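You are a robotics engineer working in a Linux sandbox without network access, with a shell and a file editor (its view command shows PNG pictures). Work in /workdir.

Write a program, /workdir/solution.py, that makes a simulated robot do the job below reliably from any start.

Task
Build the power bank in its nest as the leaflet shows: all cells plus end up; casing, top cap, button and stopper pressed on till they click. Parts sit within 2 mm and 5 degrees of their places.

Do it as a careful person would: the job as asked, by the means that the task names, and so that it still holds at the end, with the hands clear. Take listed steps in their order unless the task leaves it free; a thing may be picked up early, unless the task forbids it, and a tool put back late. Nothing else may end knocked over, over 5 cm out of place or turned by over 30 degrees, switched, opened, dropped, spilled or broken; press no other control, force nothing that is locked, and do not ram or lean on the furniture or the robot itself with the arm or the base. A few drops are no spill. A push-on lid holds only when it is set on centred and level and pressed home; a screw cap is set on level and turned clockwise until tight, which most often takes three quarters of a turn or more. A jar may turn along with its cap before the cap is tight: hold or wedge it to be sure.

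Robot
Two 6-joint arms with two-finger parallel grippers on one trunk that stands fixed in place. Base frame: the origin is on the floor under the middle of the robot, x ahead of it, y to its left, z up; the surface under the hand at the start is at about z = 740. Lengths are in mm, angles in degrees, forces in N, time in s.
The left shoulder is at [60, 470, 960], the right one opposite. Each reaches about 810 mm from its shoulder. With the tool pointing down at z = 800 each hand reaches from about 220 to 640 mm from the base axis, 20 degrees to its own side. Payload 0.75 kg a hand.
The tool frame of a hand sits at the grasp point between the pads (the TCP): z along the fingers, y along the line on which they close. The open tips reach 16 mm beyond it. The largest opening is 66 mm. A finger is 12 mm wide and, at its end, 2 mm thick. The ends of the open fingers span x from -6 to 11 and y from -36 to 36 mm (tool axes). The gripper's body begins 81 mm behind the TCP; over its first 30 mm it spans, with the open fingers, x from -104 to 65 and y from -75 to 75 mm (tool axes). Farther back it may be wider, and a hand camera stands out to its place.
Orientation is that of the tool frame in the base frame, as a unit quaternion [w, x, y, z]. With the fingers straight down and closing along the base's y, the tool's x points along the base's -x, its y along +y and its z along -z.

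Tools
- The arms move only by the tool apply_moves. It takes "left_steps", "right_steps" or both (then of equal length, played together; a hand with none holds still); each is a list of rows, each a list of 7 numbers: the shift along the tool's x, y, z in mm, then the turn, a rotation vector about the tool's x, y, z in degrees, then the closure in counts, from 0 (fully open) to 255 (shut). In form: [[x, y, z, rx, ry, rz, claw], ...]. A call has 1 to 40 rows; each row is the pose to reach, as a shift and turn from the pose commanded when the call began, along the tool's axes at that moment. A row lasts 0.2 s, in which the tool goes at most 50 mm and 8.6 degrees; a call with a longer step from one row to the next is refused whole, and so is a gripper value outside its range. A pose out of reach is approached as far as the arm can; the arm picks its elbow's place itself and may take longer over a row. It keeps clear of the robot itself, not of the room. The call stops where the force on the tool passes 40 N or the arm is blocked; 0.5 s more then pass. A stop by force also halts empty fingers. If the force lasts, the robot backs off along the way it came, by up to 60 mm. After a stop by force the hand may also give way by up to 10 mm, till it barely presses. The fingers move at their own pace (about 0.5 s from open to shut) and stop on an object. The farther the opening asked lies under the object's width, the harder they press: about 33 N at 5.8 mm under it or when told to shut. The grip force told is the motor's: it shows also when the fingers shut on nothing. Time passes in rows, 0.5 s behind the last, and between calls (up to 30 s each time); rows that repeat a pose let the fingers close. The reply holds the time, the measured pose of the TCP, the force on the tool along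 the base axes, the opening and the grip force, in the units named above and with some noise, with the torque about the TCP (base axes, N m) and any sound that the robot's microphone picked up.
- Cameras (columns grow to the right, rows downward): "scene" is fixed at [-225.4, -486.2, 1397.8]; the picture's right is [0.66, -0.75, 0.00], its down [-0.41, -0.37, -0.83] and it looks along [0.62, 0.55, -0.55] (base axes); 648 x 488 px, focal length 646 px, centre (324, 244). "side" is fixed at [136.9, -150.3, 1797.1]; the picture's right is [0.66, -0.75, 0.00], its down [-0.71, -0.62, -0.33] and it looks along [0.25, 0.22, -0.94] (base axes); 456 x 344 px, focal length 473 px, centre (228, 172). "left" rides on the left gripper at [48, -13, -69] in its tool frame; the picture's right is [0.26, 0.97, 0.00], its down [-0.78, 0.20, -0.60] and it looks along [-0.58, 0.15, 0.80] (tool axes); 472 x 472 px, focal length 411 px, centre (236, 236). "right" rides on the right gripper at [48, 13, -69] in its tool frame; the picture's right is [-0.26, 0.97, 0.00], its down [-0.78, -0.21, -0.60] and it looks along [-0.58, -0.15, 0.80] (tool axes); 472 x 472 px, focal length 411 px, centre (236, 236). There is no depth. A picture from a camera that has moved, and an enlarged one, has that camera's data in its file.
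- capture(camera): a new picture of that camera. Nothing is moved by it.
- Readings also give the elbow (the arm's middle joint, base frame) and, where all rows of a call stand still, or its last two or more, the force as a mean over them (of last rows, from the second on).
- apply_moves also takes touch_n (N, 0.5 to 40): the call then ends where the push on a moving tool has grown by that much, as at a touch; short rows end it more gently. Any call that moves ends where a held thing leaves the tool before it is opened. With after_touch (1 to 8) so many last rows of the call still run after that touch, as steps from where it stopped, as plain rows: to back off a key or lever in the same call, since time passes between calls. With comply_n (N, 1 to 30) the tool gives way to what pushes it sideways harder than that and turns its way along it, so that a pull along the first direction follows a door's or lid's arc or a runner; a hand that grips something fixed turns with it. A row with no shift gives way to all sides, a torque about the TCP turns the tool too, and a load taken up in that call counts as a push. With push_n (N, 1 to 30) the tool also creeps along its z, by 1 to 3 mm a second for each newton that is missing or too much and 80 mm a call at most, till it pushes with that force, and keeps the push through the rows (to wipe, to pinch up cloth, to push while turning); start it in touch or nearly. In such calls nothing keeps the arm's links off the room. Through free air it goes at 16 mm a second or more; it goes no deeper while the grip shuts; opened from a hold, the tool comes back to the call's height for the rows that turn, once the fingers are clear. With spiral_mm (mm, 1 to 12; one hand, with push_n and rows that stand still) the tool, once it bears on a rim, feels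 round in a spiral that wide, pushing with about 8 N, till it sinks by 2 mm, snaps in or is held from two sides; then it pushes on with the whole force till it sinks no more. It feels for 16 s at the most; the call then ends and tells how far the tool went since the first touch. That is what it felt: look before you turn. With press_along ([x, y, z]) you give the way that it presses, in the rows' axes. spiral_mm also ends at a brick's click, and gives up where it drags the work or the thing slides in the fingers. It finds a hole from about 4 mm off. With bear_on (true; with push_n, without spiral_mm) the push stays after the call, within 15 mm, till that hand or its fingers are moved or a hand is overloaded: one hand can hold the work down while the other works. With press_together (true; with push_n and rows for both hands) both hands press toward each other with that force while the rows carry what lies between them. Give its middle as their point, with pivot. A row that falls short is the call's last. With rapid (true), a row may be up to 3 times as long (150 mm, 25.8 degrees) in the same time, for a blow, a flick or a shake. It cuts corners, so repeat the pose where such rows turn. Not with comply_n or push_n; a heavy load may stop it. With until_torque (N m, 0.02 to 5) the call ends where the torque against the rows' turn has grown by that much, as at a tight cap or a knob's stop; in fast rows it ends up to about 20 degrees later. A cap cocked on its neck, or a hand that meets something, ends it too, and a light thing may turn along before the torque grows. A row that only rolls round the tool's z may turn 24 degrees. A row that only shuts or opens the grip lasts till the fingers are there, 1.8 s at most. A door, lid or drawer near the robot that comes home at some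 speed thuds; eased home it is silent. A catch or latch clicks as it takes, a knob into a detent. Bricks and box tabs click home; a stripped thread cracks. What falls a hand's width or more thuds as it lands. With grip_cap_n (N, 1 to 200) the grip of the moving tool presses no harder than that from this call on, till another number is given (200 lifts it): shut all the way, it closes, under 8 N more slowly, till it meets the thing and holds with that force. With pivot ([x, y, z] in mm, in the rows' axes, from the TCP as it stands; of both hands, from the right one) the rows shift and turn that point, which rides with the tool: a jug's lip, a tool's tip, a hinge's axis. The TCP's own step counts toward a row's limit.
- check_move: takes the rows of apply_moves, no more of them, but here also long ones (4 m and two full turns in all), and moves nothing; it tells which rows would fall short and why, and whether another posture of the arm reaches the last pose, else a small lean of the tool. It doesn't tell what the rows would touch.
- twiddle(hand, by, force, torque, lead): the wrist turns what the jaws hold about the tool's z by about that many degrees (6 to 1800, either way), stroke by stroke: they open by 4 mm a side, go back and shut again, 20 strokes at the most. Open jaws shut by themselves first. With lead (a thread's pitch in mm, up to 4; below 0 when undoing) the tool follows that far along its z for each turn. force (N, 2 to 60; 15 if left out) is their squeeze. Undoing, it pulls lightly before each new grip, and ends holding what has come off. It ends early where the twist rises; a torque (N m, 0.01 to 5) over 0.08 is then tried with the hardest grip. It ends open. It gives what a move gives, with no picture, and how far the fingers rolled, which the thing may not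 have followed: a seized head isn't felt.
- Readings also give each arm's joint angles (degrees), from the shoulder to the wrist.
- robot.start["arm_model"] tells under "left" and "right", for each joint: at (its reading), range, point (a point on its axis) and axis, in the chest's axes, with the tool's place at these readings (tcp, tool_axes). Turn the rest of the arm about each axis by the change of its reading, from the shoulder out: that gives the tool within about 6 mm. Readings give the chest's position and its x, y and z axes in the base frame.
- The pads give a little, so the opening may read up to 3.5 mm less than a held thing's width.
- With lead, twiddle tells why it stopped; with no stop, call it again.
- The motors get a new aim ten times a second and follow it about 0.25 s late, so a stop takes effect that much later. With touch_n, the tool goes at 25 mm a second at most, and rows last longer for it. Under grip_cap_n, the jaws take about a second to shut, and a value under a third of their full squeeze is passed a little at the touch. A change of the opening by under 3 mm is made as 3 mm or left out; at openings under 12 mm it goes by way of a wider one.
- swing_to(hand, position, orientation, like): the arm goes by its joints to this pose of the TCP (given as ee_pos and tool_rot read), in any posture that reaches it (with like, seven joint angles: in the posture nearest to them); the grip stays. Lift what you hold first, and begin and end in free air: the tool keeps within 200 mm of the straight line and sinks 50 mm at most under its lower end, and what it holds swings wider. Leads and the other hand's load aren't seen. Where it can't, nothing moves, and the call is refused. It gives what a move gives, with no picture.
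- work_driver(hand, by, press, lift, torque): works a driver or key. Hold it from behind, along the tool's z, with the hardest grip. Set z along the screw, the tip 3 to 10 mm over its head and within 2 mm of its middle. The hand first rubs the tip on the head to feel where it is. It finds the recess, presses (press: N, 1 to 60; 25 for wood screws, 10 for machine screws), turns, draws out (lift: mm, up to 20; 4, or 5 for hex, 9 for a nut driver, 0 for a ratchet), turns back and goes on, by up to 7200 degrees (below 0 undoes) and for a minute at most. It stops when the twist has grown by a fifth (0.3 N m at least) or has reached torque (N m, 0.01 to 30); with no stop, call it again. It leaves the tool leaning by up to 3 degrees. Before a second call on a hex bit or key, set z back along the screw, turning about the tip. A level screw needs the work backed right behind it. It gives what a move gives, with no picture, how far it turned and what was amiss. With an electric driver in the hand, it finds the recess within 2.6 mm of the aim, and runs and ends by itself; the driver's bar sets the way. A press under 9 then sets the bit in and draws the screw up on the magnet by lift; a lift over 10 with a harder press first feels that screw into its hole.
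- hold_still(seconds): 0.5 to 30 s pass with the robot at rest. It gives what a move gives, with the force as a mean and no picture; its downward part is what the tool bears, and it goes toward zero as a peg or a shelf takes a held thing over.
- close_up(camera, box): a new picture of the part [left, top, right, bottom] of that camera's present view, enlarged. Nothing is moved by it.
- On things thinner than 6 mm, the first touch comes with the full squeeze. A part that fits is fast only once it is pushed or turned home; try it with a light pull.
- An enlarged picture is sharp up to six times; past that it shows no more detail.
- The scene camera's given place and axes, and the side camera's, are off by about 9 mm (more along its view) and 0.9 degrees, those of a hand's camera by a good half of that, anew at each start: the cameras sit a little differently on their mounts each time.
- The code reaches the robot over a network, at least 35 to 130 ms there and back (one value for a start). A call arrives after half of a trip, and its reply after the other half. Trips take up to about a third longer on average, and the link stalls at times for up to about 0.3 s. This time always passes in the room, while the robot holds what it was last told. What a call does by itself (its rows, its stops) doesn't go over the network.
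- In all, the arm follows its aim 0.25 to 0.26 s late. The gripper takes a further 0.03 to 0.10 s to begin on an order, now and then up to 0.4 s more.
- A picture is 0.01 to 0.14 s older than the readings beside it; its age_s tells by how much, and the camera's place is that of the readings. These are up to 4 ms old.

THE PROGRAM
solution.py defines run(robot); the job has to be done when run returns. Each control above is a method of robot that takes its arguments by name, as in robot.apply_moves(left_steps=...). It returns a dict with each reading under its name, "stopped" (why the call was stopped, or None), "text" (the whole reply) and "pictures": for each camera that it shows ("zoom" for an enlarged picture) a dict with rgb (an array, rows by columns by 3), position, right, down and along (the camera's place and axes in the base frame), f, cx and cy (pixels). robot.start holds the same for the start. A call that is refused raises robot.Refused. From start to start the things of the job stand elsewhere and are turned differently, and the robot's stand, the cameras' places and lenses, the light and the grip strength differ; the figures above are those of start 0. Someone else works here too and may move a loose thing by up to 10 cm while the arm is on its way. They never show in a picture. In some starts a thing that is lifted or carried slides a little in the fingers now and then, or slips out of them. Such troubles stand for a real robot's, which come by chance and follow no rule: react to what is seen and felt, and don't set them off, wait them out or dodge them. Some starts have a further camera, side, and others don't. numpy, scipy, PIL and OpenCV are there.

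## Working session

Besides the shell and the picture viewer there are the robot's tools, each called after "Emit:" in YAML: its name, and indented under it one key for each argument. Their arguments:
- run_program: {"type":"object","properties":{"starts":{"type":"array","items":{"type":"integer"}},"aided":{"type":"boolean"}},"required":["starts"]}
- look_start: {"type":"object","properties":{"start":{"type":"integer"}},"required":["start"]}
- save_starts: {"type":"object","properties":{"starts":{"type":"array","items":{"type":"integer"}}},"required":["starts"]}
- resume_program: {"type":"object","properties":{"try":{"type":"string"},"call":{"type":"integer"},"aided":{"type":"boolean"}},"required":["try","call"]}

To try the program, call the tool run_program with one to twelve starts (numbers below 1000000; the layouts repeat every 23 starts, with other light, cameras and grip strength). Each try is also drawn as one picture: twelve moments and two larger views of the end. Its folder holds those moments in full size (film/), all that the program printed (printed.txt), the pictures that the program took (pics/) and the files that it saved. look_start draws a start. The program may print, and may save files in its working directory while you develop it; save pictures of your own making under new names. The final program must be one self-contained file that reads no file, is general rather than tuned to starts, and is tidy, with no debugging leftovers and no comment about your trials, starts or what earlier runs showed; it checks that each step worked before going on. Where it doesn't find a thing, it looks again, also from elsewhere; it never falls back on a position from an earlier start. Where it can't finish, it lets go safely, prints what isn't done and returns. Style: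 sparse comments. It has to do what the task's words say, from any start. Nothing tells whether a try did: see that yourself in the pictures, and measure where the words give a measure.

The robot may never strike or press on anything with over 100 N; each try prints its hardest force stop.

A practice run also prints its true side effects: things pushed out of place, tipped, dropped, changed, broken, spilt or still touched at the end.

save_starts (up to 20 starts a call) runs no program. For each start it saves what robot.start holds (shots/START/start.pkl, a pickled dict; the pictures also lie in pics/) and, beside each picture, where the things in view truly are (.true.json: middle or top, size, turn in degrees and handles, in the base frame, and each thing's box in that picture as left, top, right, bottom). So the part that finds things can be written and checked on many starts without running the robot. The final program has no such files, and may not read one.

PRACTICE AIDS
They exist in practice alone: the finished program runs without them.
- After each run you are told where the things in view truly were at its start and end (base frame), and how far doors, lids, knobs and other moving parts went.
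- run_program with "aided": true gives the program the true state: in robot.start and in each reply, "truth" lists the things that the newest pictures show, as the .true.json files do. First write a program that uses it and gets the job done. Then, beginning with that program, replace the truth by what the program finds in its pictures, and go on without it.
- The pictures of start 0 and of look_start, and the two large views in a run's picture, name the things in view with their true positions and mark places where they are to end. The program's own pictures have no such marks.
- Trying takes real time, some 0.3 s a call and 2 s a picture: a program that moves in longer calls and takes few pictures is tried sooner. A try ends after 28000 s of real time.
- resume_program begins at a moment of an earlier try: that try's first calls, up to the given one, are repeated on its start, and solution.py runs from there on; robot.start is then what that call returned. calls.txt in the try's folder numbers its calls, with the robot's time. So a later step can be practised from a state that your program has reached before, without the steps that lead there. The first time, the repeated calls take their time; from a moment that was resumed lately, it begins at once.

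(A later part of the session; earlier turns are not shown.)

```bash
cd /workdir; sed -n 1,330p src/l_work.py
```

```text
# ---------------------------------------------------------------- the steps of the leaflet

# A rim that a part meets at some height over its seat: the play there along and across the nest,
# how hard the part may be rubbed about on it, and whose rim it is.
Gate = collections.namedtuple('Gate', 'height play rub guide', defaults=(0, None))


class Step:
    """A part, what it goes on, its seat there and the gates on the way.

    The fingertips can land at the height rim over the seat; the part may then still be spare too high.
    A part that cannot be held nearly all the way in goes in at a slope, one end first.
    """

    def __init__(self, kind, base, seat, gates, rim=-99, spare=0, slope=0, clicks=False):
        self.kind, self.base, self.seat, self.gates = kind, base, pose(seat), gates
        self.rim, self.spare, self.slope, self.clicks = rim, spare, slope, clicks


STEPS = [
    Step('bottom cap', 'nest', (0, 0, 0), [Gate(8.7, (0.6, 1.0), 4.5)]),
    Step('green plate', 'bottom cap', (0, 0, 4), [Gate(7, (1.0, 0.3))], rim=7, spare=2, slope=9),
    Step('black holder', 'bottom cap', (0, 0, 5.6), [Gate(5.4, (0.45, 0.45), 4.5)], rim=5.4, spare=1.5),
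    *[Step('cell', 'black holder', (k * PITCH, 0, 0.8), [Gate(11.2, (0.55, 0.55), 3)]) for k in range(-2, 3)],
    Step('orange holder', 'black holder', (0, 0, 56.1), [Gate(9.1, (0.7, 0.7), 2.2, 'cell')]),
    Step('red plate', 'orange holder', (0, 0, 10.25), [Gate(4.75, (0.45, 0.45))], rim=0, spare=3),
    Step('board', 'orange holder', (0, 0, 11.85), [Gate(3.15, (0.45, 0.45))], rim=-1.6, spare=1.9),
    Step('casing', 'bottom cap', (0, 0, 4),
         [Gate(73, (0.8, 0.8), 0, 'orange holder'), Gate(13.6, (0.9, 0.9), 7.5), Gate(7, (0.7, 0.7), 7.5)], clicks=True),
    Step('top cap', 'casing', (0, 0, 76.8), [Gate(5.2, (0.55, 0.55), 4.5)], rim=5.2, spare=2.2, clicks=True),
    Step('button', 'top cap', (32, 0, 5.15), [Gate(4.9, (0.6, 0.6), 3)], rim=4.85, spare=2.2, clicks=True),
    Step('stopper', 'top cap', (-28, 0, 4.8), [Gate(5.2, (0.6, 0.6), 3)], rim=5.2, spare=2.2, clicks=True),
]
# Parts that shift together within the play of what carries them.
LAYERS = (('nest',), ('bottom cap', 'green plate', 'black holder'), ('cell',), ('orange holder', 'red plate', 'board'),
          ('casing',), ('top cap', *SMALL))
# Thin plates roll out of a hard grip.
LIGHT_GRIP, HARD_GRIP = 5, 200
PUSHES, RUBS = (8, 15, 22, 28, 33), (1.5, 2.2, 3, 4.5, 6, 7.5)
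DITHER = 0.9 * np.array([(0, 0), (0, 0), (0, -1), (0, 1), (1, 0), (-1, 0), (0, -2), (0, 2)])


def sloped(kind, T, slope):
    """The pose T with one end raised, the other still on its level."""
    return T @ pose(abs(np.sin(np.radians(slope))) * SHAPES[kind].hi[0] * EZ, about(1, slope))


def backed(T, distance):
    return T @ pose((0, 0, -distance))


def feet_of(mesh):
    """The corners of a long part's underside, or the middle of a short one's."""
    return np.array([(x * mesh.hi[0], y * mesh.hi[1], 0) for x, y in CORNERS]) if mesh.hi[0] > 45 else np.zeros((1, 3))


class Fitting:
    """Puts the part that an arm holds into its seat, while the other arm watches.

    Meanwhile the nest and what is built in are taken to be where the working arm's camera shows them.
    """

    def __init__(self, job, step, leg):
        self.job, self.rig, self.step, self.leg, self.arm, self.thing = job, job.rig, step, leg, leg.arm, leg.arm.load
        self.home = {thing: thing.T for thing in [job.nest, *job.built]}
        self.place, self.axes, self.gate, self.clicks = job.seat(step), job.nest.T[:3, :3], step.gates[0], job.rig.clicks
        feet = feet_of(self.thing.mesh)
        level = apply(leg.end, feet)[:, 2]
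        self.feet = feet[level < level.min() + 2]
        self.uphill = self.axes.T @ unit((leg.end[:3, 3] - apply(leg.end, self.feet).mean(0)) * (1, 1, 0)) * (step.slope > 0)

    def guides(self):
        """The things that make up the present gate."""
        layer = next(layer for layer in LAYERS if (self.gate.guide or self.step.base) in layer)
        return [thing for thing in self.home if thing.kind in layer]

    def guided(self, T):
        """A planned pose, moved as the guides have turned out to lie."""
        moved = np.array([thing.T @ inv(self.home[thing]) @ T for thing in self.guides()])
        return pose(moved[:, :3, 3].mean(0), moved[0, :3, :3])

    def tool_at(self, height, aside=(0, 0, 0)):
        """The tool pose that has the part so high over its place."""
        return shifted(self.guided(self.leg.end), height * EZ + self.axes @ aside) @ inv(self.arm.grasp)

    def points(self):
        return apply(self.arm.grasp, self.feet)

    def height(self):
        """How high the part's leading corners are over their places."""
        return apply(self.arm.tool(), self.points())[:, 2] - apply(self.leg.end, self.feet)[:, 2]

    def lowest(self):
        """The height at which the fingertips land."""
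        tips = apply(self.tool_at(0), opened(FINGER_ENDS, self.leg.grasp.width))[:, 2].min()
        return max(self.place[2, 3] + self.step.rim - tips, 0)

    def fit_group(self, things, shots, cov):
        """A fit of things as one body, and their middle, whose pose it gives."""
        middle = pose(np.mean([thing.middle() for thing in things], 0))
        group = [(thing.mesh, inv(middle) @ thing.T) for thing in things]
        return Fit(shots, group, middle, cov, self.job.hiding(things, shots), count=400), middle

    def sight(self, things, shots, shift):
        fit, middle = self.fit_group(things, shots, spread((shift, shift * 0.7, 0.3), (0.2, 0.2, shift * 0.6)))
        for thing in things:
            thing.T = levelled(fit.T, middle[2, 3]) @ inv(middle) @ thing.T
        return fit

    def sight_guides(self, shots):
        guides = self.guides()
        fits = [self.sight(group, shots, 0.7) for group in ([[cell] for cell in guides] if self.gate.guide == 'cell' else [guides])]
        if all(fit.points > 100 and fit.score < 0.15 for fit in fits):
            raise Lost('the %s is not in its place' % guides[0].kind)

    def scene(self):
        T = self.arm.tool() @ self.arm.grasp if self.arm.load else self.thing.T
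        return np.r_[box_of(*self.job.part(self.step.base).body()), box_of(self.thing.mesh, T)]

    def shots(self):
        """A picture by the working hand and one by the watching hand, which is put right by how it first showed the stack."""
        own, side = self.rig.shot(self.arm), self.rig.shot(self.watcher, self.scene())
        if self.correction is None:
            told = side.T
            for things, cov in ((list(self.home), spread(1.2, 0.3)), (self.guides(), spread(0.4, 0.12))):
                fit, middle = self.fit_group(things, [side], cov)
                side.T = middle @ inv(fit.T) @ side.T
            self.correction = side.T @ inv(told)
        else:
            side.T = self.correction @ side.T
        return [own, side]

    def look(self):
        shots = self.shots()
        self.sight_guides(shots)
        self.job.sight_load(self.arm, shots)
        return shots

    def approach(self):
        job, arm, rig = self.job, self.arm, self.rig
        others = [thing for thing in job.built if thing.kind == self.thing.kind]
        away = -4 * sum(np.sign(x) for thing in others if abs(x := (inv(self.place) @ thing.T)[0, 3]) < 1.5 * PITCH)
        entry = max(self.gate.height, *(box_of(*t.body())[:, 2].max() - self.place[2, 3] for t in self.home if t not in others))
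        job.travel(arm, arm.joints(reachable(arm, self.tool_at(entry + 21, (away, 34, 0)))))
        shot = rig.shot(arm)
        job.sight_load(arm, [shot])
        self.sight(list(self.home), [shot], 1.5)
        self.sight_guides([shot])
        rig.line(arm, self.tool_at(entry + 17, (away, 0, 0)), 12)
        rig.line(arm, self.tool_at(entry + 7, (away / 4, 0, 0)), 5)
        self.watcher, self.correction = job.watch(arm, self.scene()), None
        if job.check_poles(self.thing, self.look()) < 0:
            arm.grasp = inv(arm.tool()) @ self.thing.T
            raise Trouble('the cell is upside down')

    def descend(self, height):
        """Goes down in short stretches that keep the part on its line."""
        start = self.height().mean()
        for level in np.linspace(start, height, int(abs(start - height) / 14) + 2)[1:]:
            self.rig.line(self.arm, self.tool_at(level, 2 * self.uphill), 5, free=False)
            if level > height:
                box = apply(self.arm.grasp, box_of(self.thing.mesh, ALONE))
                self.rig.steer(self.arm, self.tool_at(level), box, (1.2, 1.2, 3), 3, self.axes)
        if start - height > 20:
            self.look()

    def enter(self):
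        """Gets the part past the present gate; where it lands on the rim, feels round, looks again and tries to one side."""
        arm, rig, gate = self.arm, self.rig, self.gate
        depth = max(gate.height - 3.5, self.lowest() - 0.5)
        inside = max(gate.height - 1.9, self.lowest() + 0.9)
        for aside in DITHER:
            q = arm.joints(self.tool_at(gate.height, np.r_[aside, 0] + 2 * self.uphill))
            arc = arm.motion(q, self.points()).mean(0)[:, 1]
            axes = self.axes - np.outer(EZ, arc @ self.axes / arc[2]) * (1, 1, 0)
            rig.steer(arm, arm.tool(q + SHOULDER * 2.5 / arc[2]), self.points(), (*gate.play, 1.1), 10, axes)
            rig.dip(arm, self.points().mean(0), self.height().mean() - depth)
            if self.height().max() > inside and self.thing.kind not in PLATES:
                middle = self.tool_at(self.height().mean(), np.r_[aside, 0])
                rig.bear(arm, middle, self.points().mean(0), 5)
                for sideways in RUBS:
                    if sideways <= gate.rub and self.height().mean() > inside:
                        rig.rub(arm, middle, self.points().mean(0), 5, sideways)
            if self.thing.kind != 'cell' or self.height().max() > inside:
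                self.look()
            if self.height().max() < inside:
                return
            rig.line(arm, shifted(arm.tool(), (gate.height + 4.5 - self.height().min()) * EZ), 4, free=False)
            self.look()
            rig.line(arm, self.tool_at(gate.height + 3, 2 * self.uphill), 4)
        raise Trouble('the %s does not go in' % self.thing.kind)

    def lower(self):
        """Takes the part on down as far as it goes in the hand."""
        arm, rig, low = self.arm, self.rig, self.lowest()
        if self.step.slope:
            for level in np.linspace(self.height().mean(), low + 1, 3)[1:]:
                rig.steer(arm, self.tool_at(level, 2 * self.uphill), self.points(), (1, 0.4, 0.6), 2, self.axes)
            rig.steer(arm, self.tool_at(low + 0.5, -0.5 * self.uphill), self.points(), (0.5, 0.5, 0.7), 4, self.axes)
        elif self.height().mean() > low + 0.5:
            rig.line(arm, self.tool_at(low - 0.7), 3, free=False)
        if self.height().mean() > low + 1.2 and self.thing.kind not in PLATES and not self.step.clicks:
            rig.bear(arm, arm.tool(), self.points().mean(0), 7)
            if self.height().mean() > low + 3.5:
                raise Trouble('the %s jams' % self.thing.kind)

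    def clicked(self):
        return self.rig.clicks > self.clicks

    def press(self, arm, point):
        """Pushes down harder and harder till there is a click."""
        start = arm.tool()
        with contextlib.suppress(Trouble):
            for force in PUSHES:
                if not self.clicked():
                    self.rig.bear(arm, shifted(start, (arm.tool() - start)[2, 3] * EZ), point, force)
        self.rig.bear(arm, arm.tool(), point, 0)

    def seen(self):
        """Where the part lies now that it is let go, and how far its corners are from their places."""
        job, thing, shots = self.job, self.thing, self.shots()
        seat = min(twins_of(thing.kind, self.guided(self.place)), key=lambda T: norm(gap(T, thing.T)[3:]))
        best = job.refit(thing, shots, spread((1.2, 1.2, 0.4), (0.5, 0.5, 1)), seat)
        high, (length, width, _) = self.step.gates[-1].height, thing.mesh.hi
        tilts = [about(axis, sign * min(np.degrees(high / size / 2), 20)) for axis, size in ((0, width), (1, length)) for sign in (-1, 1)]
        for askew in [pose(high * EZ), *(pose(high / 2 * EZ, R) for R in tilts if length > 45)]:
            fit = job.refit(thing, shots, spread(1.5, (3, 1.5, 1.5), self.axes), seat @ askew)
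            if fit.score > best.score + 0.04:
                best = fit
        if best.score < 0.2:
            raise Lost('the %s is gone from its seat' % thing.kind)
        feet = feet_of(thing.mesh)
        thing.T = best.T
        return apply(best.T, feet) - apply(seat, feet)

    def settle(self, off):
        """Nudges a part that lies on a rim toward its place, with a fingertip near its worse end."""
        ends = off.reshape(2, 2, 3).mean(1)
        worse = int(np.argmax(norm(ends)))
        normal = self.thing.T[:3, 2] * (1, 1, 0)
        way = unit(-ends[worse] * (1, 1, 0) / 2 + unit(normal) * min(norm(normal) / 0.03, 1))
        spot = apply(self.thing.T, ((2 * worse - 1) * 42, 0, 2 if self.thing.kind in PLATES else self.thing.mesh.hi[2]))
        arm, _ = self.job.touch(spot)
        self.rig.line(arm, shifted(arm.tool(), way * (norm(ends[worse, :2]) + 2.5) - EZ), 2, free=False)
        self.job.withdraw(arm)

    def review(self):
        """Brings both cameras back to look at the part."""
        self.job.look_over(self.arm, self.thing, self.leg.hold)
        self.watcher, self.correction = self.job.watch(self.arm, self.scene()), None

    def check(self):
        """Makes sure that the part let go lies in its seat, or ready to be pressed home."""
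        limit = self.gate.height - 1.2 if self.step.clicks else 1.8
        for attempt in range(5):
            off = self.seen()
            if off[:, 2].max() < limit or self.clicked():
                return
            if attempt == 4 or self.thing.kind in ('cell', 'casing', *SMALL) or norm(off).max() > 12:
                raise Trouble('the %s is not in its seat' % self.thing.kind)
            self.settle(off)
            self.review()

    def put_in(self):
        job, arm, thing, step = self.job, self.arm, self.thing, self.step
        self.approach()
        for self.gate in step.gates:
            self.descend(self.gate.height + 3)
            self.enter()
        self.lower()
        if step.clicks and self.lowest() < 0.3:
            self.press(arm, self.points().mean(0))
        if thing.kind == 'casing' and not self.clicked():
            raise Trouble('the casing does not click')
        job.let_go(arm, self.leg.release)
        if not self.clicked():
            self.check()
        for _ in range(3):
            if step.clicks and not self.clicked():
                presser, point = job.touch(apply(thing.T, (0, 0, thing.mesh.hi[2])))
                self.press(presser, point)
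                job.withdraw(presser)
        if step.clicks and not self.clicked():
            job.doubts.append('the %s did not click' % thing.kind)

    def run(self):
        try:
            self.put_in()
        finally:
            for thing, T in self.home.items():
                thing.T = T
        self.thing.T, self.thing.step = self.place, self.step
        self.job.loose.remove(self.thing)
        self.job.built.append(self.thing)


# ---------------------------------------------------------------- handling the parts

class Leg:
    """One carry of a part: by which arm and grasp, from which pose to which, and whether that is its seat."""

    def __init__(self, thing, arms, grasps, legs, cost):
        source, target, choice = legs[0]
        self.thing, self.cost, self.last = thing, cost, len(legs) == 1
        self.arm, self.grasp = arms[choice // len(grasps)], grasps[choice % len(grasps)]
        self.start, skew = source.ways[source.way[choice]]
        self.hold = inv(self.start) @ skewed(self.start @ self.grasp.T, *skew)
        self.end = target.ways[target.way[choice]][0]
        self.opening, self.release, self.failures = source.opening[choice], target.opening[choice], 0


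def squared(grasp, planned):
    """A part's pose in the tool frame, centred between the fingers and flat to them as the planned grasp has it."""
    pinch = apply(planned.T, TIP)
    R = turn_onto(grasp[:3, :3] @ planned.T[:3, 1], EY) @ grasp[:3, :3]
    return pose(apply(grasp, pinch) * (1, 0, 1) - R @ pinch, R)


class Builder(Table):

    def __init__(self, robot):
        super().__init__(robot)
        self.leg, self.stale, self.doubts = None, True, []

    def part(self, kind):
        return next(thing for thing in [self.nest] + self.built if thing.kind == kind)

    def seat(self, step):
```

```bash
cd /workdir; sed -n 331,660p src/l_work.py
```

```text
        return self.part(step.base).T @ step.seat

    def steps_left(self):
        return [step for step in STEPS if all(thing.step is not step for thing in self.built)]

    def outlook(self, thing, without):
        """The step for a thing, its seat, and the heights of the stack and of all else when its turn has come."""
        steps, stack = self.steps_left(), list(self.built)
        own = [step for step in steps if step.kind == thing.kind]
        step = own[0 if own[0] is steps[0] else -1]
        for coming in steps[:steps.index(step) + 1]:
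            stack.append(Thing(coming.kind, next(t for t in [self.nest] + stack if t.kind == coming.base).T @ coming.seat))
        gone = {earlier.kind for earlier in steps[:steps.index(step)]} - {thing.kind}
        rest = self.heights([thing, *without, *self.built, *(t for t in self.loose if t.kind in gone)])
        return step, stack[-1].T, height_map([t.body() for t in stack[:-1]]), rest

    def route(self, thing, aside=False, later=False, without=(), held=None):
        """The first leg of the best way for a thing to its seat, or None.

        aside: by way of a spot on the table; later: as it would be when its turn has come; held: the leg that has it in hand.
        """
        step, seat, stack, rest = self.outlook(thing, without)
        then, grasps = np.maximum(stack, rest), list(grasps_of(thing.kind))
        now = then if later else self.heights([thing, *without])
        if held:
            T = inv(held.arm.grasp)
            grasps.append(Grasp(apply(T, TIP), T[:3, :3], 0, held.grasp.width, 0, held.grasp.last))
        goal = Station([sloped(thing.kind, T, slope) for T in twins_of(thing.kind, seat) for slope in {step.slope, -step.slope}])
        floor = np.maximum(stack if thing.kind == 'cell' else seat[2, 3] + step.rim - step.spare, rest).astype(np.float32)
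        rate_stations(self.arms, grasps, [goal], Room(then, floor))
        goal.cost[~np.tile([grasp.last for grasp in grasps], 2)] = np.inf
        stops = None
        for skews in (SQUARE,) if held else (SQUARE, ASKEW):
            start = Station(twins_of(thing.kind, thing.T), skews=skews)
            rate_stations(self.arms, grasps, [start], Room(now))
            if held:
                start.cost[:] = np.inf
                start.cost[(self.arms.index(held.arm) + 1) * len(grasps) - 1] = 0
            cost, legs = cheapest_route(start, [], goal, not aside)
            if cost > 6.5 and np.isfinite(start.cost).any():
                stops = self.stops(thing.kind, grasps, np.maximum(now, then)) if stops is None else stops
                cost, legs = cheapest_route(start, stops, goal, not aside)
            if legs:
                return Leg(thing, self.arms, grasps, legs, cost)

    def spots(self, heights, radius, near):
        """Free places on the table, away from the nest."""
        area = self.area & (norm(GRID_POINTS - self.nest.T[:2, 3]) > 70)
        return free_spots(heights, area, radius + 12, near) or free_spots(heights, area, radius, near)

    def stops(self, kind, grasps, heights):
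        radius = norm((SHAPES[kind].hi - SHAPES[kind].lo)[[0, 2]]) / 2 + 6
        stops = stations_at(kind, self.spots(heights, radius, (self.nest.T[0, 3] - 130, self.nest.T[1, 3] / 2)))
        if stops:
            rate_stations(self.arms, grasps, stops, Room(heights))
        return stops

    def in_nest(self, thing):
        return np.all(np.abs(apply(inv(self.nest.T) @ thing.T, thing.mesh.skin)[:, :2]) < (60, 20), 1).any()

    def best_leg(self, things, aside):
        """The cheapest carry of one of the things, or else of a neighbour that is in their way."""
        legs = [leg for thing in things if (leg := self.route(thing, aside))]
        if legs:
            return min(legs, key=lambda leg: leg.cost)
        for thing in things:
            spacing = {other: min(norm(other.middle() - X) for X in (thing.middle(), self.nest.T[:3, 3]))
                       for other in self.loose if other is not thing}
            near = sorted(spacing, key=spacing.get)[:6]
            for blockers in [[other] for other in near] + [near]:
                if self.route(thing, aside, without=blockers):
                    for other in blockers:
                        if leg := self.route(other, aside=True):
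                            return leg

    def choose(self):
        """What to carry next: what lies in the nest, what the stack will put out of reach, or the part whose turn it is."""
        kind = self.steps_left()[0].kind
        due, inside = [t for t in self.loose if t.kind == kind], [t for t in self.loose if self.in_nest(t)]
        if not due:
            raise Lost('no %s is in sight' % kind)
        if inside and (leg := self.best_leg(inside, len(inside) > 1 or inside[0] not in due)):
            return leg
        for thing in self.loose:
            if thing.kind != kind and not thing.can_wait:
                thing.can_wait, waiting = True, self.route(thing, later=True)
                if not waiting or waiting.cost > 14:
                    leg = self.route(thing, aside=True) if waiting else self.best_leg([thing], True)
                    if leg and (not waiting or leg.cost < waiting.cost):
                        thing.can_wait = False
                        return leg
        leg = self.best_leg(due, False)
        if not leg:
            self.lose(due[0])
        return leg

    def look_over(self, arm, thing, hold):
        """Takes the arm to where it sees the whole thing, near to where it will grip it."""
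        room, X = self.room(), box_of(*thing.body())
        is_long = thing.mesh.hi[0] > 45
        shifts = itertools.product((45, 60, 30) if is_long else (0, 20, -15), (0, 20, -20) if is_long else (40, -40, 25, -25), (-55, -80))
        T = reachable(arm, shifted(thing.T @ hold @ pose(list(shifts)), 15 * EZ))
        for share in (0.85, 0.45):
            q = self.viewpoints(arm, T, X, room, share)
            if not len(q):
                q = self.viewpoints(arm, orbit(arm, thing.middle(), (140, 240), (0, 45)), X, room, share)
                q = q[np.argsort(np.abs(q - arm.joints(thing.T @ hold)).max(1))]
            if len(q):
                arm.opening = 66
                return self.travel(arm, q[0], room)
        self.travel(arm, arm.joints(T[0]), room)

    def pick(self, leg):
        """Takes the thing up, unless a close look shows that the plan no longer holds."""
        arm, rig, thing = leg.arm, self.rig, leg.thing
        thing.T = leg.start
        self.look_over(arm, thing, leg.hold)
        shots = [rig.shot(arm)]
        poses = [thing.T, thing.turned(HALF_TURN)][:1 + (thing.kind in ('board', 'top cap'))]
        cov = spread((2, 2, 1.2), 3 if thing.kind in SMALL else (1, 1, 2))
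        fit = max((self.locate(thing, shots, cov, T) for T in poses), key=lambda fit: fit.score)
        if fit.score < LEAST_SCORE / (1 + self.misses(thing)):
            self.lose(thing)
        change, thing.T = gap(fit.T, thing.T), fit.T
        if self.check_poles(thing, shots) < 0 or norm(change[:3]) > 5 or norm(change[3:]) > 8:
            return
        near = reachable(arm, backed(thing.T @ leg.hold, 24))
        if norm(gap(near, arm.tool())[3:]) < 10:
            rig.line(arm, near, 18, wait=1)
        else:
            self.travel(arm, arm.joints(near), self.room([thing]))
        shots.append(rig.shot(arm))
        again = self.refit(thing, shots[1:], spread(1, 1))
        if again.points > 60 and again.score < 0.4 * fit.score:
            self.lose(thing)
        thing.T = self.refit(thing, shots, spread(1, (0.5, 0.5, 1))).T
        goal = thing.T @ leg.hold
        rig.grip(arm, leg.opening)
        rig.line(arm, backed(goal, 1), 6)
        rig.steer(arm, goal, TIP[None], (1.5, 1.0, 0.6), 8, levelled(goal, 0)[:3, :3])
        if thing.kind in PLATES and apply(leg.grasp.T, FINGER_ENDS)[:, 2].min() > 0:
            rig.dip(arm, TIP, 1.5)
        taken = inv(arm.tool()) @ thing.T
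        for _ in range(4):
            rig.grip(arm, 0, grip_cap_n=LIGHT_GRIP if thing.kind in PLATES else HARD_GRIP)
            if arm.squeeze > 2.5:
                break
        if not -4.5 < arm.width - leg.grasp.width < 3:
            rig.grip(arm, leg.opening)
            self.withdraw(arm)
            self.lose(thing)
        self.loose.remove(thing)
        arm.load, arm.grasp, self.leg = thing, squared(taken, leg.grasp), leg

    def sight_load(self, arm, shots):
        """Sees how the load sits in the fingers."""
        thing = arm.load
        thing.T = arm.tool() @ arm.grasp
        cov = spread((1, 0.6, 1), (2 if thing.kind in PLATES else 0.7, 1.5, 0.8), arm.tool()[:3, :3])
        fit = self.locate(thing, shots, cov, arm.tool() @ squared(arm.grasp, self.leg.grasp))
        if fit.points > 60 and fit.score < 0.17:
            self.leg.failures += 1
            raise Trouble('the %s is not seen in the hand' % thing.kind)
        thing.T, arm.grasp = fit.T, inv(arm.tool()) @ fit.T

    def watch(self, worker, X):
        """Brings the other arm to where it sees the points X from the front."""
        arm, room, front = self.other(worker), self.room(), bearing(self.nest.T[:3, 1])
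        low = Room(self.heights(), np.where(norm(GRID_POINTS - X.mean(0)[:2]) < 62, TABLE, self.heights()))
        for share, leeway, slants in ((0.85, 60, (42, 64)), (0.6, 100, (25, 64))):
            T = np.r_[orbit(arm, X.mean(0), (210, 380), slants, (front - leeway, front + leeway), 12000), arm.tool()[None]]
            q = self.viewpoints(arm, T, X, low, share)
            q = q[between_arms(arm, q, worker) > 55]
            sight = X.mean(0) - (arm.tool(q) @ arm.lens())[:, :3, 3]
            cost = (norm(sight) / 150 + (np.degrees(np.arcsin(unit(sight * (1, 1, 0)) @ self.nest.T[:3, 0])) / 35) ** 2
                    + ((angle(sight, -EZ) - 54) / 14) ** 2 + np.minimum(np.abs(q - arm.q).max(1), 40) / 60 + strain(q) / 3)
            for best in q[np.argsort(cost)[:12]]:
                if np.abs(best - arm.q).max() < 0.01:
                    return arm
                path = self.rig.course(arm, best, room)
                if between_arms(arm, path, worker).min() > 30:
                    arm.opening = 66
                    self.rig.follow({arm: path}, wait=1)
                    return arm
        raise Trouble('the nest cannot be watched')

    def touch(self, X):
        """Sets the shut fingertips of a hand lightly on the point X; tells the arm and the point on it that touches."""
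        room, options = Room(self.heights(), np.full(EXTENT, TABLE, np.float32)), []
        turns = np.array(list(itertools.product(range(0, 360, 15), range(-40, 41, 5))), float)
        R = self.nest.T[:3, :3] @ about(2, turns[:, 0]) @ DOWN @ about(1, turns[:, 1])
        points = TIP + 4.5 * np.outer(np.clip(-R[:, 2, 0] / 0.08, -1, 1), EX)
        T = pose(X - (R @ points[..., None])[..., 0], R)
        for arm in self.arms:
            cost = rate_tool(arm, T, np.zeros(len(T)), room)[0] + (turns[:, 1] / 25) ** 2 + np.abs(R[:, :, 1] @ self.nest.T[:3, 0])
            options.append((cost.min(), arm, cost.argmin()))
        cost, arm, k = min(options, key=lambda option: option[0])
        if not np.isfinite(cost):
            raise Trouble('out of reach')
        self.travel(arm, arm.joints(shifted(T[k], 14 * EZ)))
        self.rig.grip(arm, 0, grip_cap_n=HARD_GRIP)
        self.rig.line(arm, shifted(T[k], 3 * EZ), 5)
        self.rig.steer(arm, shifted(T[k], 2.5 * EZ), points[k][None], (0.7, 0.7, 1), 6, self.nest.T[:3, :3])
        self.rig.dip(arm, points[k], apply(arm.tool(), points[k])[2] - X[2] + 1.5)
        return arm, points[k]

    def withdraw(self, arm):
        """Backs an empty hand out the way it came."""
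        self.rig.line(arm, reachable(arm, backed(arm.tool(), 40)), 10, free=False)

    def rise(self, arm):
        """Lifts the hand and its load straight up till they are clear of everything under them."""
        room = self.room()
        need = np.clip(22 - room.over(room.tight, arm.tool(), hand_points(arm)), 0, 110)
        if need > 8:
            self.rig.line(arm, shifted(arm.tool(), max(need, 25) * EZ), 8, free=False)

    def let_go(self, arm, opening):
        """Eases off any push, opens the fingers and backs away; the load is a loose thing again."""
        thing = arm.load
        thing.T = arm.tool() @ arm.grasp
        self.rig.grip(arm, arm.opening)
        arm.load = None
        self.loose.append(thing)
        self.rig.grip(arm, opening)
        self.withdraw(arm)

    def put_down(self, leg):
        """Sets the load on the table, to be taken again later or in another way."""
        arm, rig, thing = leg.arm, self.rig, leg.thing
        self.travel(arm, arm.joints(reachable(arm, shifted(leg.end, 25 * EZ) @ inv(arm.grasp))))
        self.sight_load(arm, [rig.shot(arm)])
        rig.line(arm, shifted(leg.end, 4 * EZ) @ inv(arm.grasp), 8)
        rig.line(arm, shifted(leg.end, -1.5 * EZ) @ inv(arm.grasp), 2.5, free=False)
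        self.let_go(arm, leg.release)
        thing.T = pose((*thing.T[:2, 3], leg.end[2, 3]), leg.end[:3, :3])
        thing.examined, thing.can_wait = thing.kind not in SMALL, True

    def abandon(self, arm):
        """Opens the hand just over a free spot, whatever it may still hold."""
        heights, T = self.heights(), arm.tool()
        drop = apply(T, hand_points(arm))[:, 2].min() - T[2, 3]
        for spot in self.spots(heights, 45, (T[:2, 3] + (350, 150 * arm.side)) / 2):
            low = pose(spot + (4 - drop) * EZ, T[:3, :3])
            if np.isfinite(strain(arm.joints(low))) and Room(heights).for_hand(low, 66) > 3:
                self.travel(arm, arm.joints(reachable(arm, shifted(low, 25 * EZ))))
                self.rig.line(arm, low, 6, free=False)
                break
        arm.load, self.stale = None, True
        self.rig.grip(arm, min(arm.width + 20, 66))
        self.rise(arm)

    def deliver(self, leg):
        """Takes the load to its seat or to the table; plans anew if it has slid in the fingers or did not go in."""
        arm, thing = leg.arm, leg.thing
        self.rise(arm)
        if arm.width < min(0.8, leg.grasp.width - 4.5):
            arm.load = None
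            raise Lost('the %s has slipped out' % thing.kind)
        if arm.width < leg.grasp.width - 4.5 or leg.failures > 3:
            return self.abandon(arm)
        self.sight_load(arm, [self.rig.shot(arm)])
        slide = gap(inv(arm.grasp), leg.grasp.T)
        if leg.failures or self.stale or norm(slide[:3]) > 4 or norm(slide[3:]) > 6:
            due = thing.kind == self.steps_left()[0].kind and not any(map(self.in_nest, self.loose))
            self.leg = self.route(thing, aside=not due or self.stale or leg.failures > 1, held=leg)
            if not self.leg:
                return self.abandon(arm)
            self.leg.failures, leg = leg.failures, self.leg
        leg.failures += 1
        if leg.last:
            Fitting(self, self.steps_left()[0], leg).run()
        else:
            self.put_down(leg)

    def steady(self):
        """Gets an arm that was stopped into free air, where its commanded pose can be set again."""
        for arm in self.arms:
            if not arm.aim_known:
                self.rise(arm)
                self.rig.anchor(arm)

    def advance(self):
        self.steady()
        unknown = [thing for thing in self.loose if not thing.examined]
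        if any(arm.load for arm in self.arms):
            self.deliver(self.leg)
        elif self.stale:
            if self.built:
                self.audit()
            self.survey()
            self.stale = False
        elif unknown:
            self.examine(unknown[0])
        else:
            self.pick(self.choose())

    def build(self):
        setbacks = 0
        for _ in range(250):
            if not self.steps_left():
                return
            try:
                self.advance()
            except Exception as trouble:
                self.stale |= type(trouble) is not Trouble
                setbacks += 1
                if setbacks > 30:
                    raise

    def finish(self):
        """Lets go of anything held and takes both hands clear."""
        self.steady()
        for arm in self.arms:
            if arm.load:
                self.rise(arm)
                self.abandon(arm)
        for arm in sorted(self.arms, key=lambda arm: -arm.tool()[2, 3]):
            self.park(arm, self.room())


def run(robot):
    job = Builder(robot)
    for stage in (job.build, job.finish):
        try:
            stage()
        except Exception as trouble:
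            print('Gave up:', trouble)
    for note in job.doubts + ['the %s is not built in' % step.kind for step in job.steps_left()]:
        print('Not done:', note)
```

```bash
cd /workdir; cat src/k_job.py
```

```text
# ---------------------------------------------------------------- keeping track of the table

SURVEY = np.array([(250, 430, 0), (430, 430, 0), (440, 270, 0), (420, 100, -15), (250, 50, 0), (250, 240, 0)])
SURVEY_SHIFTS = [(0, 0, 0), (25, 40, 18), (-15, -20, -18), (10, 70, -10)]
LEAST_SCORE = 0.26


def orbit(arm, target, distances, slants, headings=(-180, 180), count=4000):
    """Random tool poses in which the camera looks at the target, from within those ranges."""
    rng = np.random.default_rng(count)
    distance, slant, heading, roll, u, v = (rng.uniform(*span, count) for span in (
        distances, slants, headings, (-180, 180), (-8, 8), (-20, 3)))
    R = about(2, heading) @ about(1, 180 - slant)
    return pose(target - distance[:, None] * R[..., 2], R @ about(2, roll) @ about(0, v) @ about(1, u)) @ inv(arm.lens())


def box_of(mesh, T):
    return apply(T, list(itertools.product(*zip(mesh.lo, mesh.hi))))


def bearing(v):
    return np.degrees(np.arctan2(v[..., 1], v[..., 0]))


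def unspun(kind, T, like):
    """T, for a round part turned about its axis to be most like the other pose."""
    return pose(T[:3, 3], turn_onto(like[:3, 2], T[:3, 2]) @ like[:3, :3]) if kind in KINDS and KINDS[kind].is_round else T


def same_place(a, b):
    return a.kind == b.kind and norm(a.middle() - b.middle()) < 8 and (
        a.kind in SMALL or norm(np.ptp(box_of(*a.body()), axis=0) - np.ptp(box_of(*b.body()), axis=0)) < 16)


class Table:
    """What is known of the things on the table, and the looking that keeps it so."""

    def __init__(self, robot):
        self.rig = Rig(robot)
        self.arms = self.rig.arms
        self.furniture, self.loose, self.built, self.missed = [], [], [], []
        self.fixed = np.full(EXTENT, TABLE, np.float32)
        self.nest, self.sweeps = None, 0

    def heights(self, without=()):
        return np.maximum(self.fixed, height_map([thing.body() for thing in self.loose + self.built if thing not in without]))

    def room(self, without=()):
        return Room(self.heights(without))

    def around(self, X, without=()):
        """Bodies near the point X that may hide others."""
        things = [thing for thing in self.loose + self.built + self.furniture if thing.kind in (*KINDS, 'nest', 'cell mat')]
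        bodies = [thing.body() for thing in things if thing not in without and norm(thing.middle() - X) < 75 + max(thing.mesh.hi)]
        return bodies + [(arm.load.mesh, arm.tool() @ arm.grasp) for arm in self.arms if arm.load and arm.load not in without]

    def hiding(self, things, shots):
        hands = [body for arm in self.arms if any(shot.arm is not arm for shot in shots) for body in arm.fingers()]
        return self.around(things[0].middle(), things) + hands

    def other(self, arm):
        return self.arms[arm is self.arms[0]]

    def high(self, arm, x, y, yaw):
        return arm.joints(reachable(arm, pose((x, y * arm.side, 990), about(2, yaw * arm.side) @ DOWN)))

    def park(self, arm, room):
        arm.opening = arm.opening if arm.load else 66
        home = self.high(arm, *SURVEY[0])
        if np.abs(arm.q - home).max() > 6:
            self.rig.follow({arm: self.rig.course(arm, home, room)})

    def travel(self, arm, q, room=None):
        """Takes the arm to the joint angles q, and first parks the other if that is in the way."""
        room, other = room or self.room(), self.other(arm)
        path = self.rig.course(arm, q, room)
        if between_arms(arm, path, other).min() < 90:
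            self.park(other, room)
        self.rig.follow({arm: path}, wait=1)

    def sweep(self):
        """Pictures of the whole table from above; the arms take turns over its middle."""
        stops, shots = SURVEY + SURVEY_SHIFTS[self.sweeps % len(SURVEY_SHIFTS)], []
        self.sweeps += 1
        for k in range(len(stops)):
            goals = {arm: self.high(arm, *stops[(k + lag) % len(stops)]) for arm, lag in zip(self.arms, (0, len(stops) // 2))}
            for arm in self.arms * (k == 0):
                arm.opening = 66
                self.travel(arm, goals[arm])
            if k:
                self.rig.follow({arm: subdivided(arm.q, [q], 42) for arm, q in goals.items()}, wait=1)
            shots += [self.rig.shot(arm) for arm in self.arms]
        return shots

    def viewpoints(self, arm, T, X, room, share=0.99):
        """Joint angles for those tool poses T that leave the hand room and give its camera a free view of the points X."""
        q = arm.joints(T)
        good = (strain(q) < 2) & (T[:, 0, 3] > 200) & (T[:, 2, 2] < -0.4)
        T, q = T[good], q[good]
        camera = T @ arm.lens()
        u = arm.camera.pixels(apply(inv(camera), X))
        at = np.clip(u.astype(int), 0, arm.camera.size - 1)
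        shown = arm.camera.inside(u, 12) & (self.windows[arm][at[..., 1], at[..., 0]] > 0)
        line = X + np.linspace(0.12, 1, 16)[:, None, None, None] * (camera[:, None, :3, 3] - X)
        shown &= np.all(line[..., 2] > room.tight[cell_of(line)], 0)
        good = shown.mean(1) >= share
        if good.any():
            good[good] = room.over(room.wide, T[good], np.r_[opened(np.r_[FINGER_ENDS, FINGER_ROOTS], 66), HAND_BODY]) > 20
        return q[good]

    def calibrate(self, shots):
        """Finds the nest and learns each arm's errors from looking at it from several sides."""
        fits = [(shot, fit) for shot in shots if (fit := sight_nest(shot))]
        if not fits:
            raise Trouble('the nest is not in sight')
        nest = Thing('nest', levelled(max(fits, key=lambda f: f[1].score)[1].T, TABLE + 10))
        sightings = [Sighting(shot, nest, fit) for shot, fit in fits if norm(gap(fit.T, nest.T)[:2]) < 70]
        anchor = {nest: (nest.T, spread((100, 100, 0.2), (0.05, 0.05, 20)))}
        calibrate(self.arms, sightings, anchor)
        for shot in shots:
            shot.place()
        backdrop = [(thing.mesh, shifted(thing.T, -20 * EX)) for thing in find_furniture(Evidence(shots, nest))]
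        self.fixed = height_map(backdrop, TABLE + 95)
        room = Room(self.fixed, height_map(backdrop))
        for arm in self.arms:
            q = self.viewpoints(arm, orbit(arm, nest.T[:3, 3], (200, 330), (0, 50), count=9000), box_of(*nest.body()), room, 0.7)
            seen = 0
            for _ in range(9):
                if seen == 5 or not len(q):
                    break
                J = arm.sway(q, np.tile(nest.T[:3, 3], (len(q), 1))) / np.sqrt(np.diag(MODEL_ERROR))[:, None]
                gain = np.linalg.slogdet(J @ arm.doubt @ np.swapaxes(J, 1, 2) + np.eye(6))[1]
                best = q[np.argmax(gain - np.abs(q - arm.q).max(1) / 150)]
                q = q[np.abs(q - best).max(1) > 20]
                self.travel(arm, best, room)
                shots.append(self.rig.shot(arm))
                fit = sight_nest(shots[-1], nest)
                if fit:
                    sightings.append(Sighting(shots[-1], nest, fit))
                    calibrate(self.arms, sightings, anchor)
                    seen += sightings[-1].misfit < 40
            if seen < 3:
                raise Trouble('the nest could not be seen well enough')
        for shot in shots:
            shot.place()
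        return nest

    def survey(self):
        """Looks the table over; the first time this also calibrates the arms and finds the furniture."""
        shots = self.sweep()
        first = not self.nest
        if first:
            self.windows = {shot.arm: 1 - shot.cover(shot.fingers(), margin=4) for shot in shots[:2]}
            nest = self.calibrate(shots)
            evidence = Evidence(shots, nest)
            evidence.furniture = self.furniture = [nest] + find_furniture(evidence)
            self.nest, self.area = nest, work_area(evidence)
            self.fixed = height_map([thing.body() for thing in self.furniture])
        self.take_stock(shots)
        for thing in self.loose:
            if first and thing.kind in PLATES and abs(thing.T[2, 3] - TABLE - 13) < 3:
                thing.T = levelled(thing.T, TABLE + 13)
                self.fixed = np.maximum(self.fixed, height_map([(SHAPES['riser'], thing.T)]))

    def take_stock(self, shots):
        """Finds all parts that are not built in yet."""
        wanted = collections.Counter({name: kind.count for name, kind in KINDS.items()})
        wanted -= collections.Counter(thing.kind for thing in self.built)
        evidence = Evidence(shots, self.nest, self.furniture, self.built)
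        ground, plates = np.minimum(self.fixed, TABLE + 6), [name for name in wanted if name in PLATES]
        found = find_parts(evidence, wanted, self.area, ground) + find_parts(evidence, plates, self.area, ground, 7)
        if self.built:
            stack = height_map([thing.body() for thing in self.built])
            found += find_parts(evidence, wanted, cv2.dilate(stack, disc(8)) > TABLE, np.full(EXTENT, stack.max()))
        for thing in self.loose:
            fit = self.refit(thing, best_shots(shots, *thing.body(), 4), spread(1.5, 1))
            found.append((0.14 if fit.points < 30 else 0.9 * fit.score * (fit.score > 0.35), thing))
        found = [(worth * 0.6 ** self.misses(thing), thing) for worth, thing in found]
        self.loose = [next((old for old in self.loose if same_place(old, thing)), thing)
                      for thing in choose_parts(found, wanted, self.built)]

    def misses(self, thing):
        """How often this thing was looked for here in vain."""
        return sum(same_place(thing, missed) for missed in self.missed)

    def lose(self, thing):
        self.loose.remove(thing)
        self.missed.append(thing)
        raise Lost('the %s is not where it was' % thing.kind)

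    def refit(self, thing, shots, cov, T=None):
        T = thing.T if T is None else T
        fit = fit_part(shots, thing.mesh, T, cov, self.hiding([thing], shots))
        fit.T = unspun(thing.kind, fit.T, T)
        return fit

    def locate(self, thing, shots, cov, T=None):
        """A refit that also copes with the thing being much farther off than expected."""
        near, far = (self.refit(thing, shots, cov * k, T) for k in (1, 12))
        return self.refit(thing, shots, cov, far.T) if far.score > near.score + 0.07 else near

    def close_look(self, X, slants, heading=None, unlike=(), distances=(145, 230)):
        """An enlarged shot of the points X, looking along that heading or unlike those shots; None if there is no view."""
        heights, target, options = self.heights(), X.mean(0), []
        room = Room(heights, np.where(norm(GRID_POINTS - target[:2]) < norm(X - target).max() + 3, TABLE, heights))
        headings = (-180, 180) if heading is None else (heading - 40, heading + 40)
        for arm in self.arms:
            q = self.viewpoints(arm, orbit(arm, target, distances, slants, headings), X, room, 0.85)
            sight = target - (arm.tool(q) @ arm.lens())[:, :3, 3]
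            cost = norm(sight) / 100 + strain(q) / 2 + np.abs(q - arm.q).max(1) / 80
            for shot in unlike:
                cost += np.maximum(60 - angle(sight, target - shot.T[:3, 3]), 0) / 10
            options += [(cost.min(), arm, q[cost.argmin()])] if len(q) else []
        if options:
            _, arm, q = min(options, key=lambda option: option[0])
            arm.opening = 66
            self.travel(arm, q)
            return self.rig.shot(arm, target + 1.35 * (X - target))

    def examine(self, thing):
        """Finds out from near which way up and round a part lies, where the survey cannot tell."""
        if thing.kind in SMALL:
            self.examine_small(thing)
        elif thing.kind == 'casing':
            self.examine_casing(thing)
        elif thing.kind == 'cell' and abs(thing.T[2, 2]) < 0.95:
            self.examine_cell(thing)
        thing.examined = True

    def examine_small(self, thing):
        X, shots = thing.middle() + 9 * np.array(list(itertools.product((-1, 1), (-1, 1), (-0.4, 1)))), []
        for _ in range(2):
            shots.append(self.close_look(X, (38, 60), unlike=shots) or self.close_look(X, (0, 38), unlike=shots))
            if not shots[-1]:
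                raise Trouble('the %s cannot be looked at' % thing.kind)
        kind, others = KINDS[thing.kind], self.hiding([thing], shots)
        alike = [shot.cover([self.nest.body()], kind.colour, 6) | shot.cover(
            [t.body() for t in self.loose + self.built if t is not thing and KINDS[t.kind].colour == kind.colour], margin=12)
            for shot in shots]

        def worth(T):
            return np.mean([outline_match(shot, thing, T, others, mask) for shot, mask in zip(shots, alike)])

        guesses = []
        for rest, _ in kind.rests:
            yaws = range(0, 360 if abs(rest[2, 2]) < 0.9 else 1 if kind.is_round else 180, 20)
            poses = [pose(thing.middle(), about(2, yaw) @ rest) @ inv(centred(thing.mesh)) for yaw in yaws]
            guesses += sorted(poses, key=worth)[-3:]
        fits = [fit_part(shots, thing.mesh, T, spread(1.5, 7), others, count=200, rounds=6) for T in guesses]
        score, T = max(((fit.score * worth(fit.T) ** 2, fit.T) for fit in fits), key=lambda pair: pair[0])
        if score < 0.12 / (1 + self.misses(thing)):
            self.lose(thing)
        for up in (EZ, -EZ):
            if angle(T[:3, 2], up) < 12:
                T = pose(apply(T, (0, 0, 6)), turn_onto(T[:3, 2], up) @ T[:3, :3]) @ pose((0, 0, -6))
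        thing.T = T

    def examine_casing(self, thing):
        poses = [thing.turned(twin) for twin in KINDS['casing'].twins]
        thing.T = max(poses, key=lambda T: T[0, 1] - 2 * T[2, 1] + T[2, 2])
        X = apply(thing.T, [(x, -14.2, z) for x in (-40, 40) for z in (15, 67)])
        shot = self.close_look(X, (0, 35)) if thing.T[2, 1] < -0.5 else self.close_look(X, (35, 62), bearing(thing.T[:3, 1]))
        if shot:
            thing.T = self.refit(thing, [shot], spread((3, 3, 1), (1, 1, 2))).T
            if label_ink(shot, thing.turned(about(1, 180))) > 1.2 * label_ink(shot, thing.T):
                thing.T = thing.turned(about(1, 180))

    def examine_cell(self, thing):
        for T in sorted((thing.T, thing.turned(OVER)), key=lambda T: -T[2, 2]):
            shot = self.close_look(apply(T, circle(20, 66, n=8) + 3 * EZ), (35, 62), bearing(-T[:3, 2]))
            if shot:
                thing.T = self.refit(thing, [shot], spread(2, 2)).T
                if self.check_poles(thing, [shot]):
                    return

    def check_poles(self, thing, shots):
        """Turns a cell's pose end for end if the shots say so; tells what they say."""
        sign = plus_sign(shots, thing, self.hiding([thing], shots)) if thing.kind == 'cell' else 0
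        if sign < 0:
            thing.T = thing.turned(about(1, 180))
        return sign

    def audit(self):
        """Looks whether the parts built in are still there, and strikes off those that are not."""
        X, shots = np.concatenate([box_of(*thing.body()) for thing in self.built]), []
        front = bearing(self.nest.T[:3, 1])
        for heading in (front - 35, front + 35):
            shots += filter(None, [self.close_look(X, (25, 55), heading, distances=(220, 340))])
        for thing in self.built[::-1]:
            fit = self.refit(thing, shots, spread((2, 2, 1), (1, 1, 1.5)))
            if fit.points > 150 and fit.score < 0.2:
                self.built.remove(thing)
            elif thing.kind != 'cell':
                break
```

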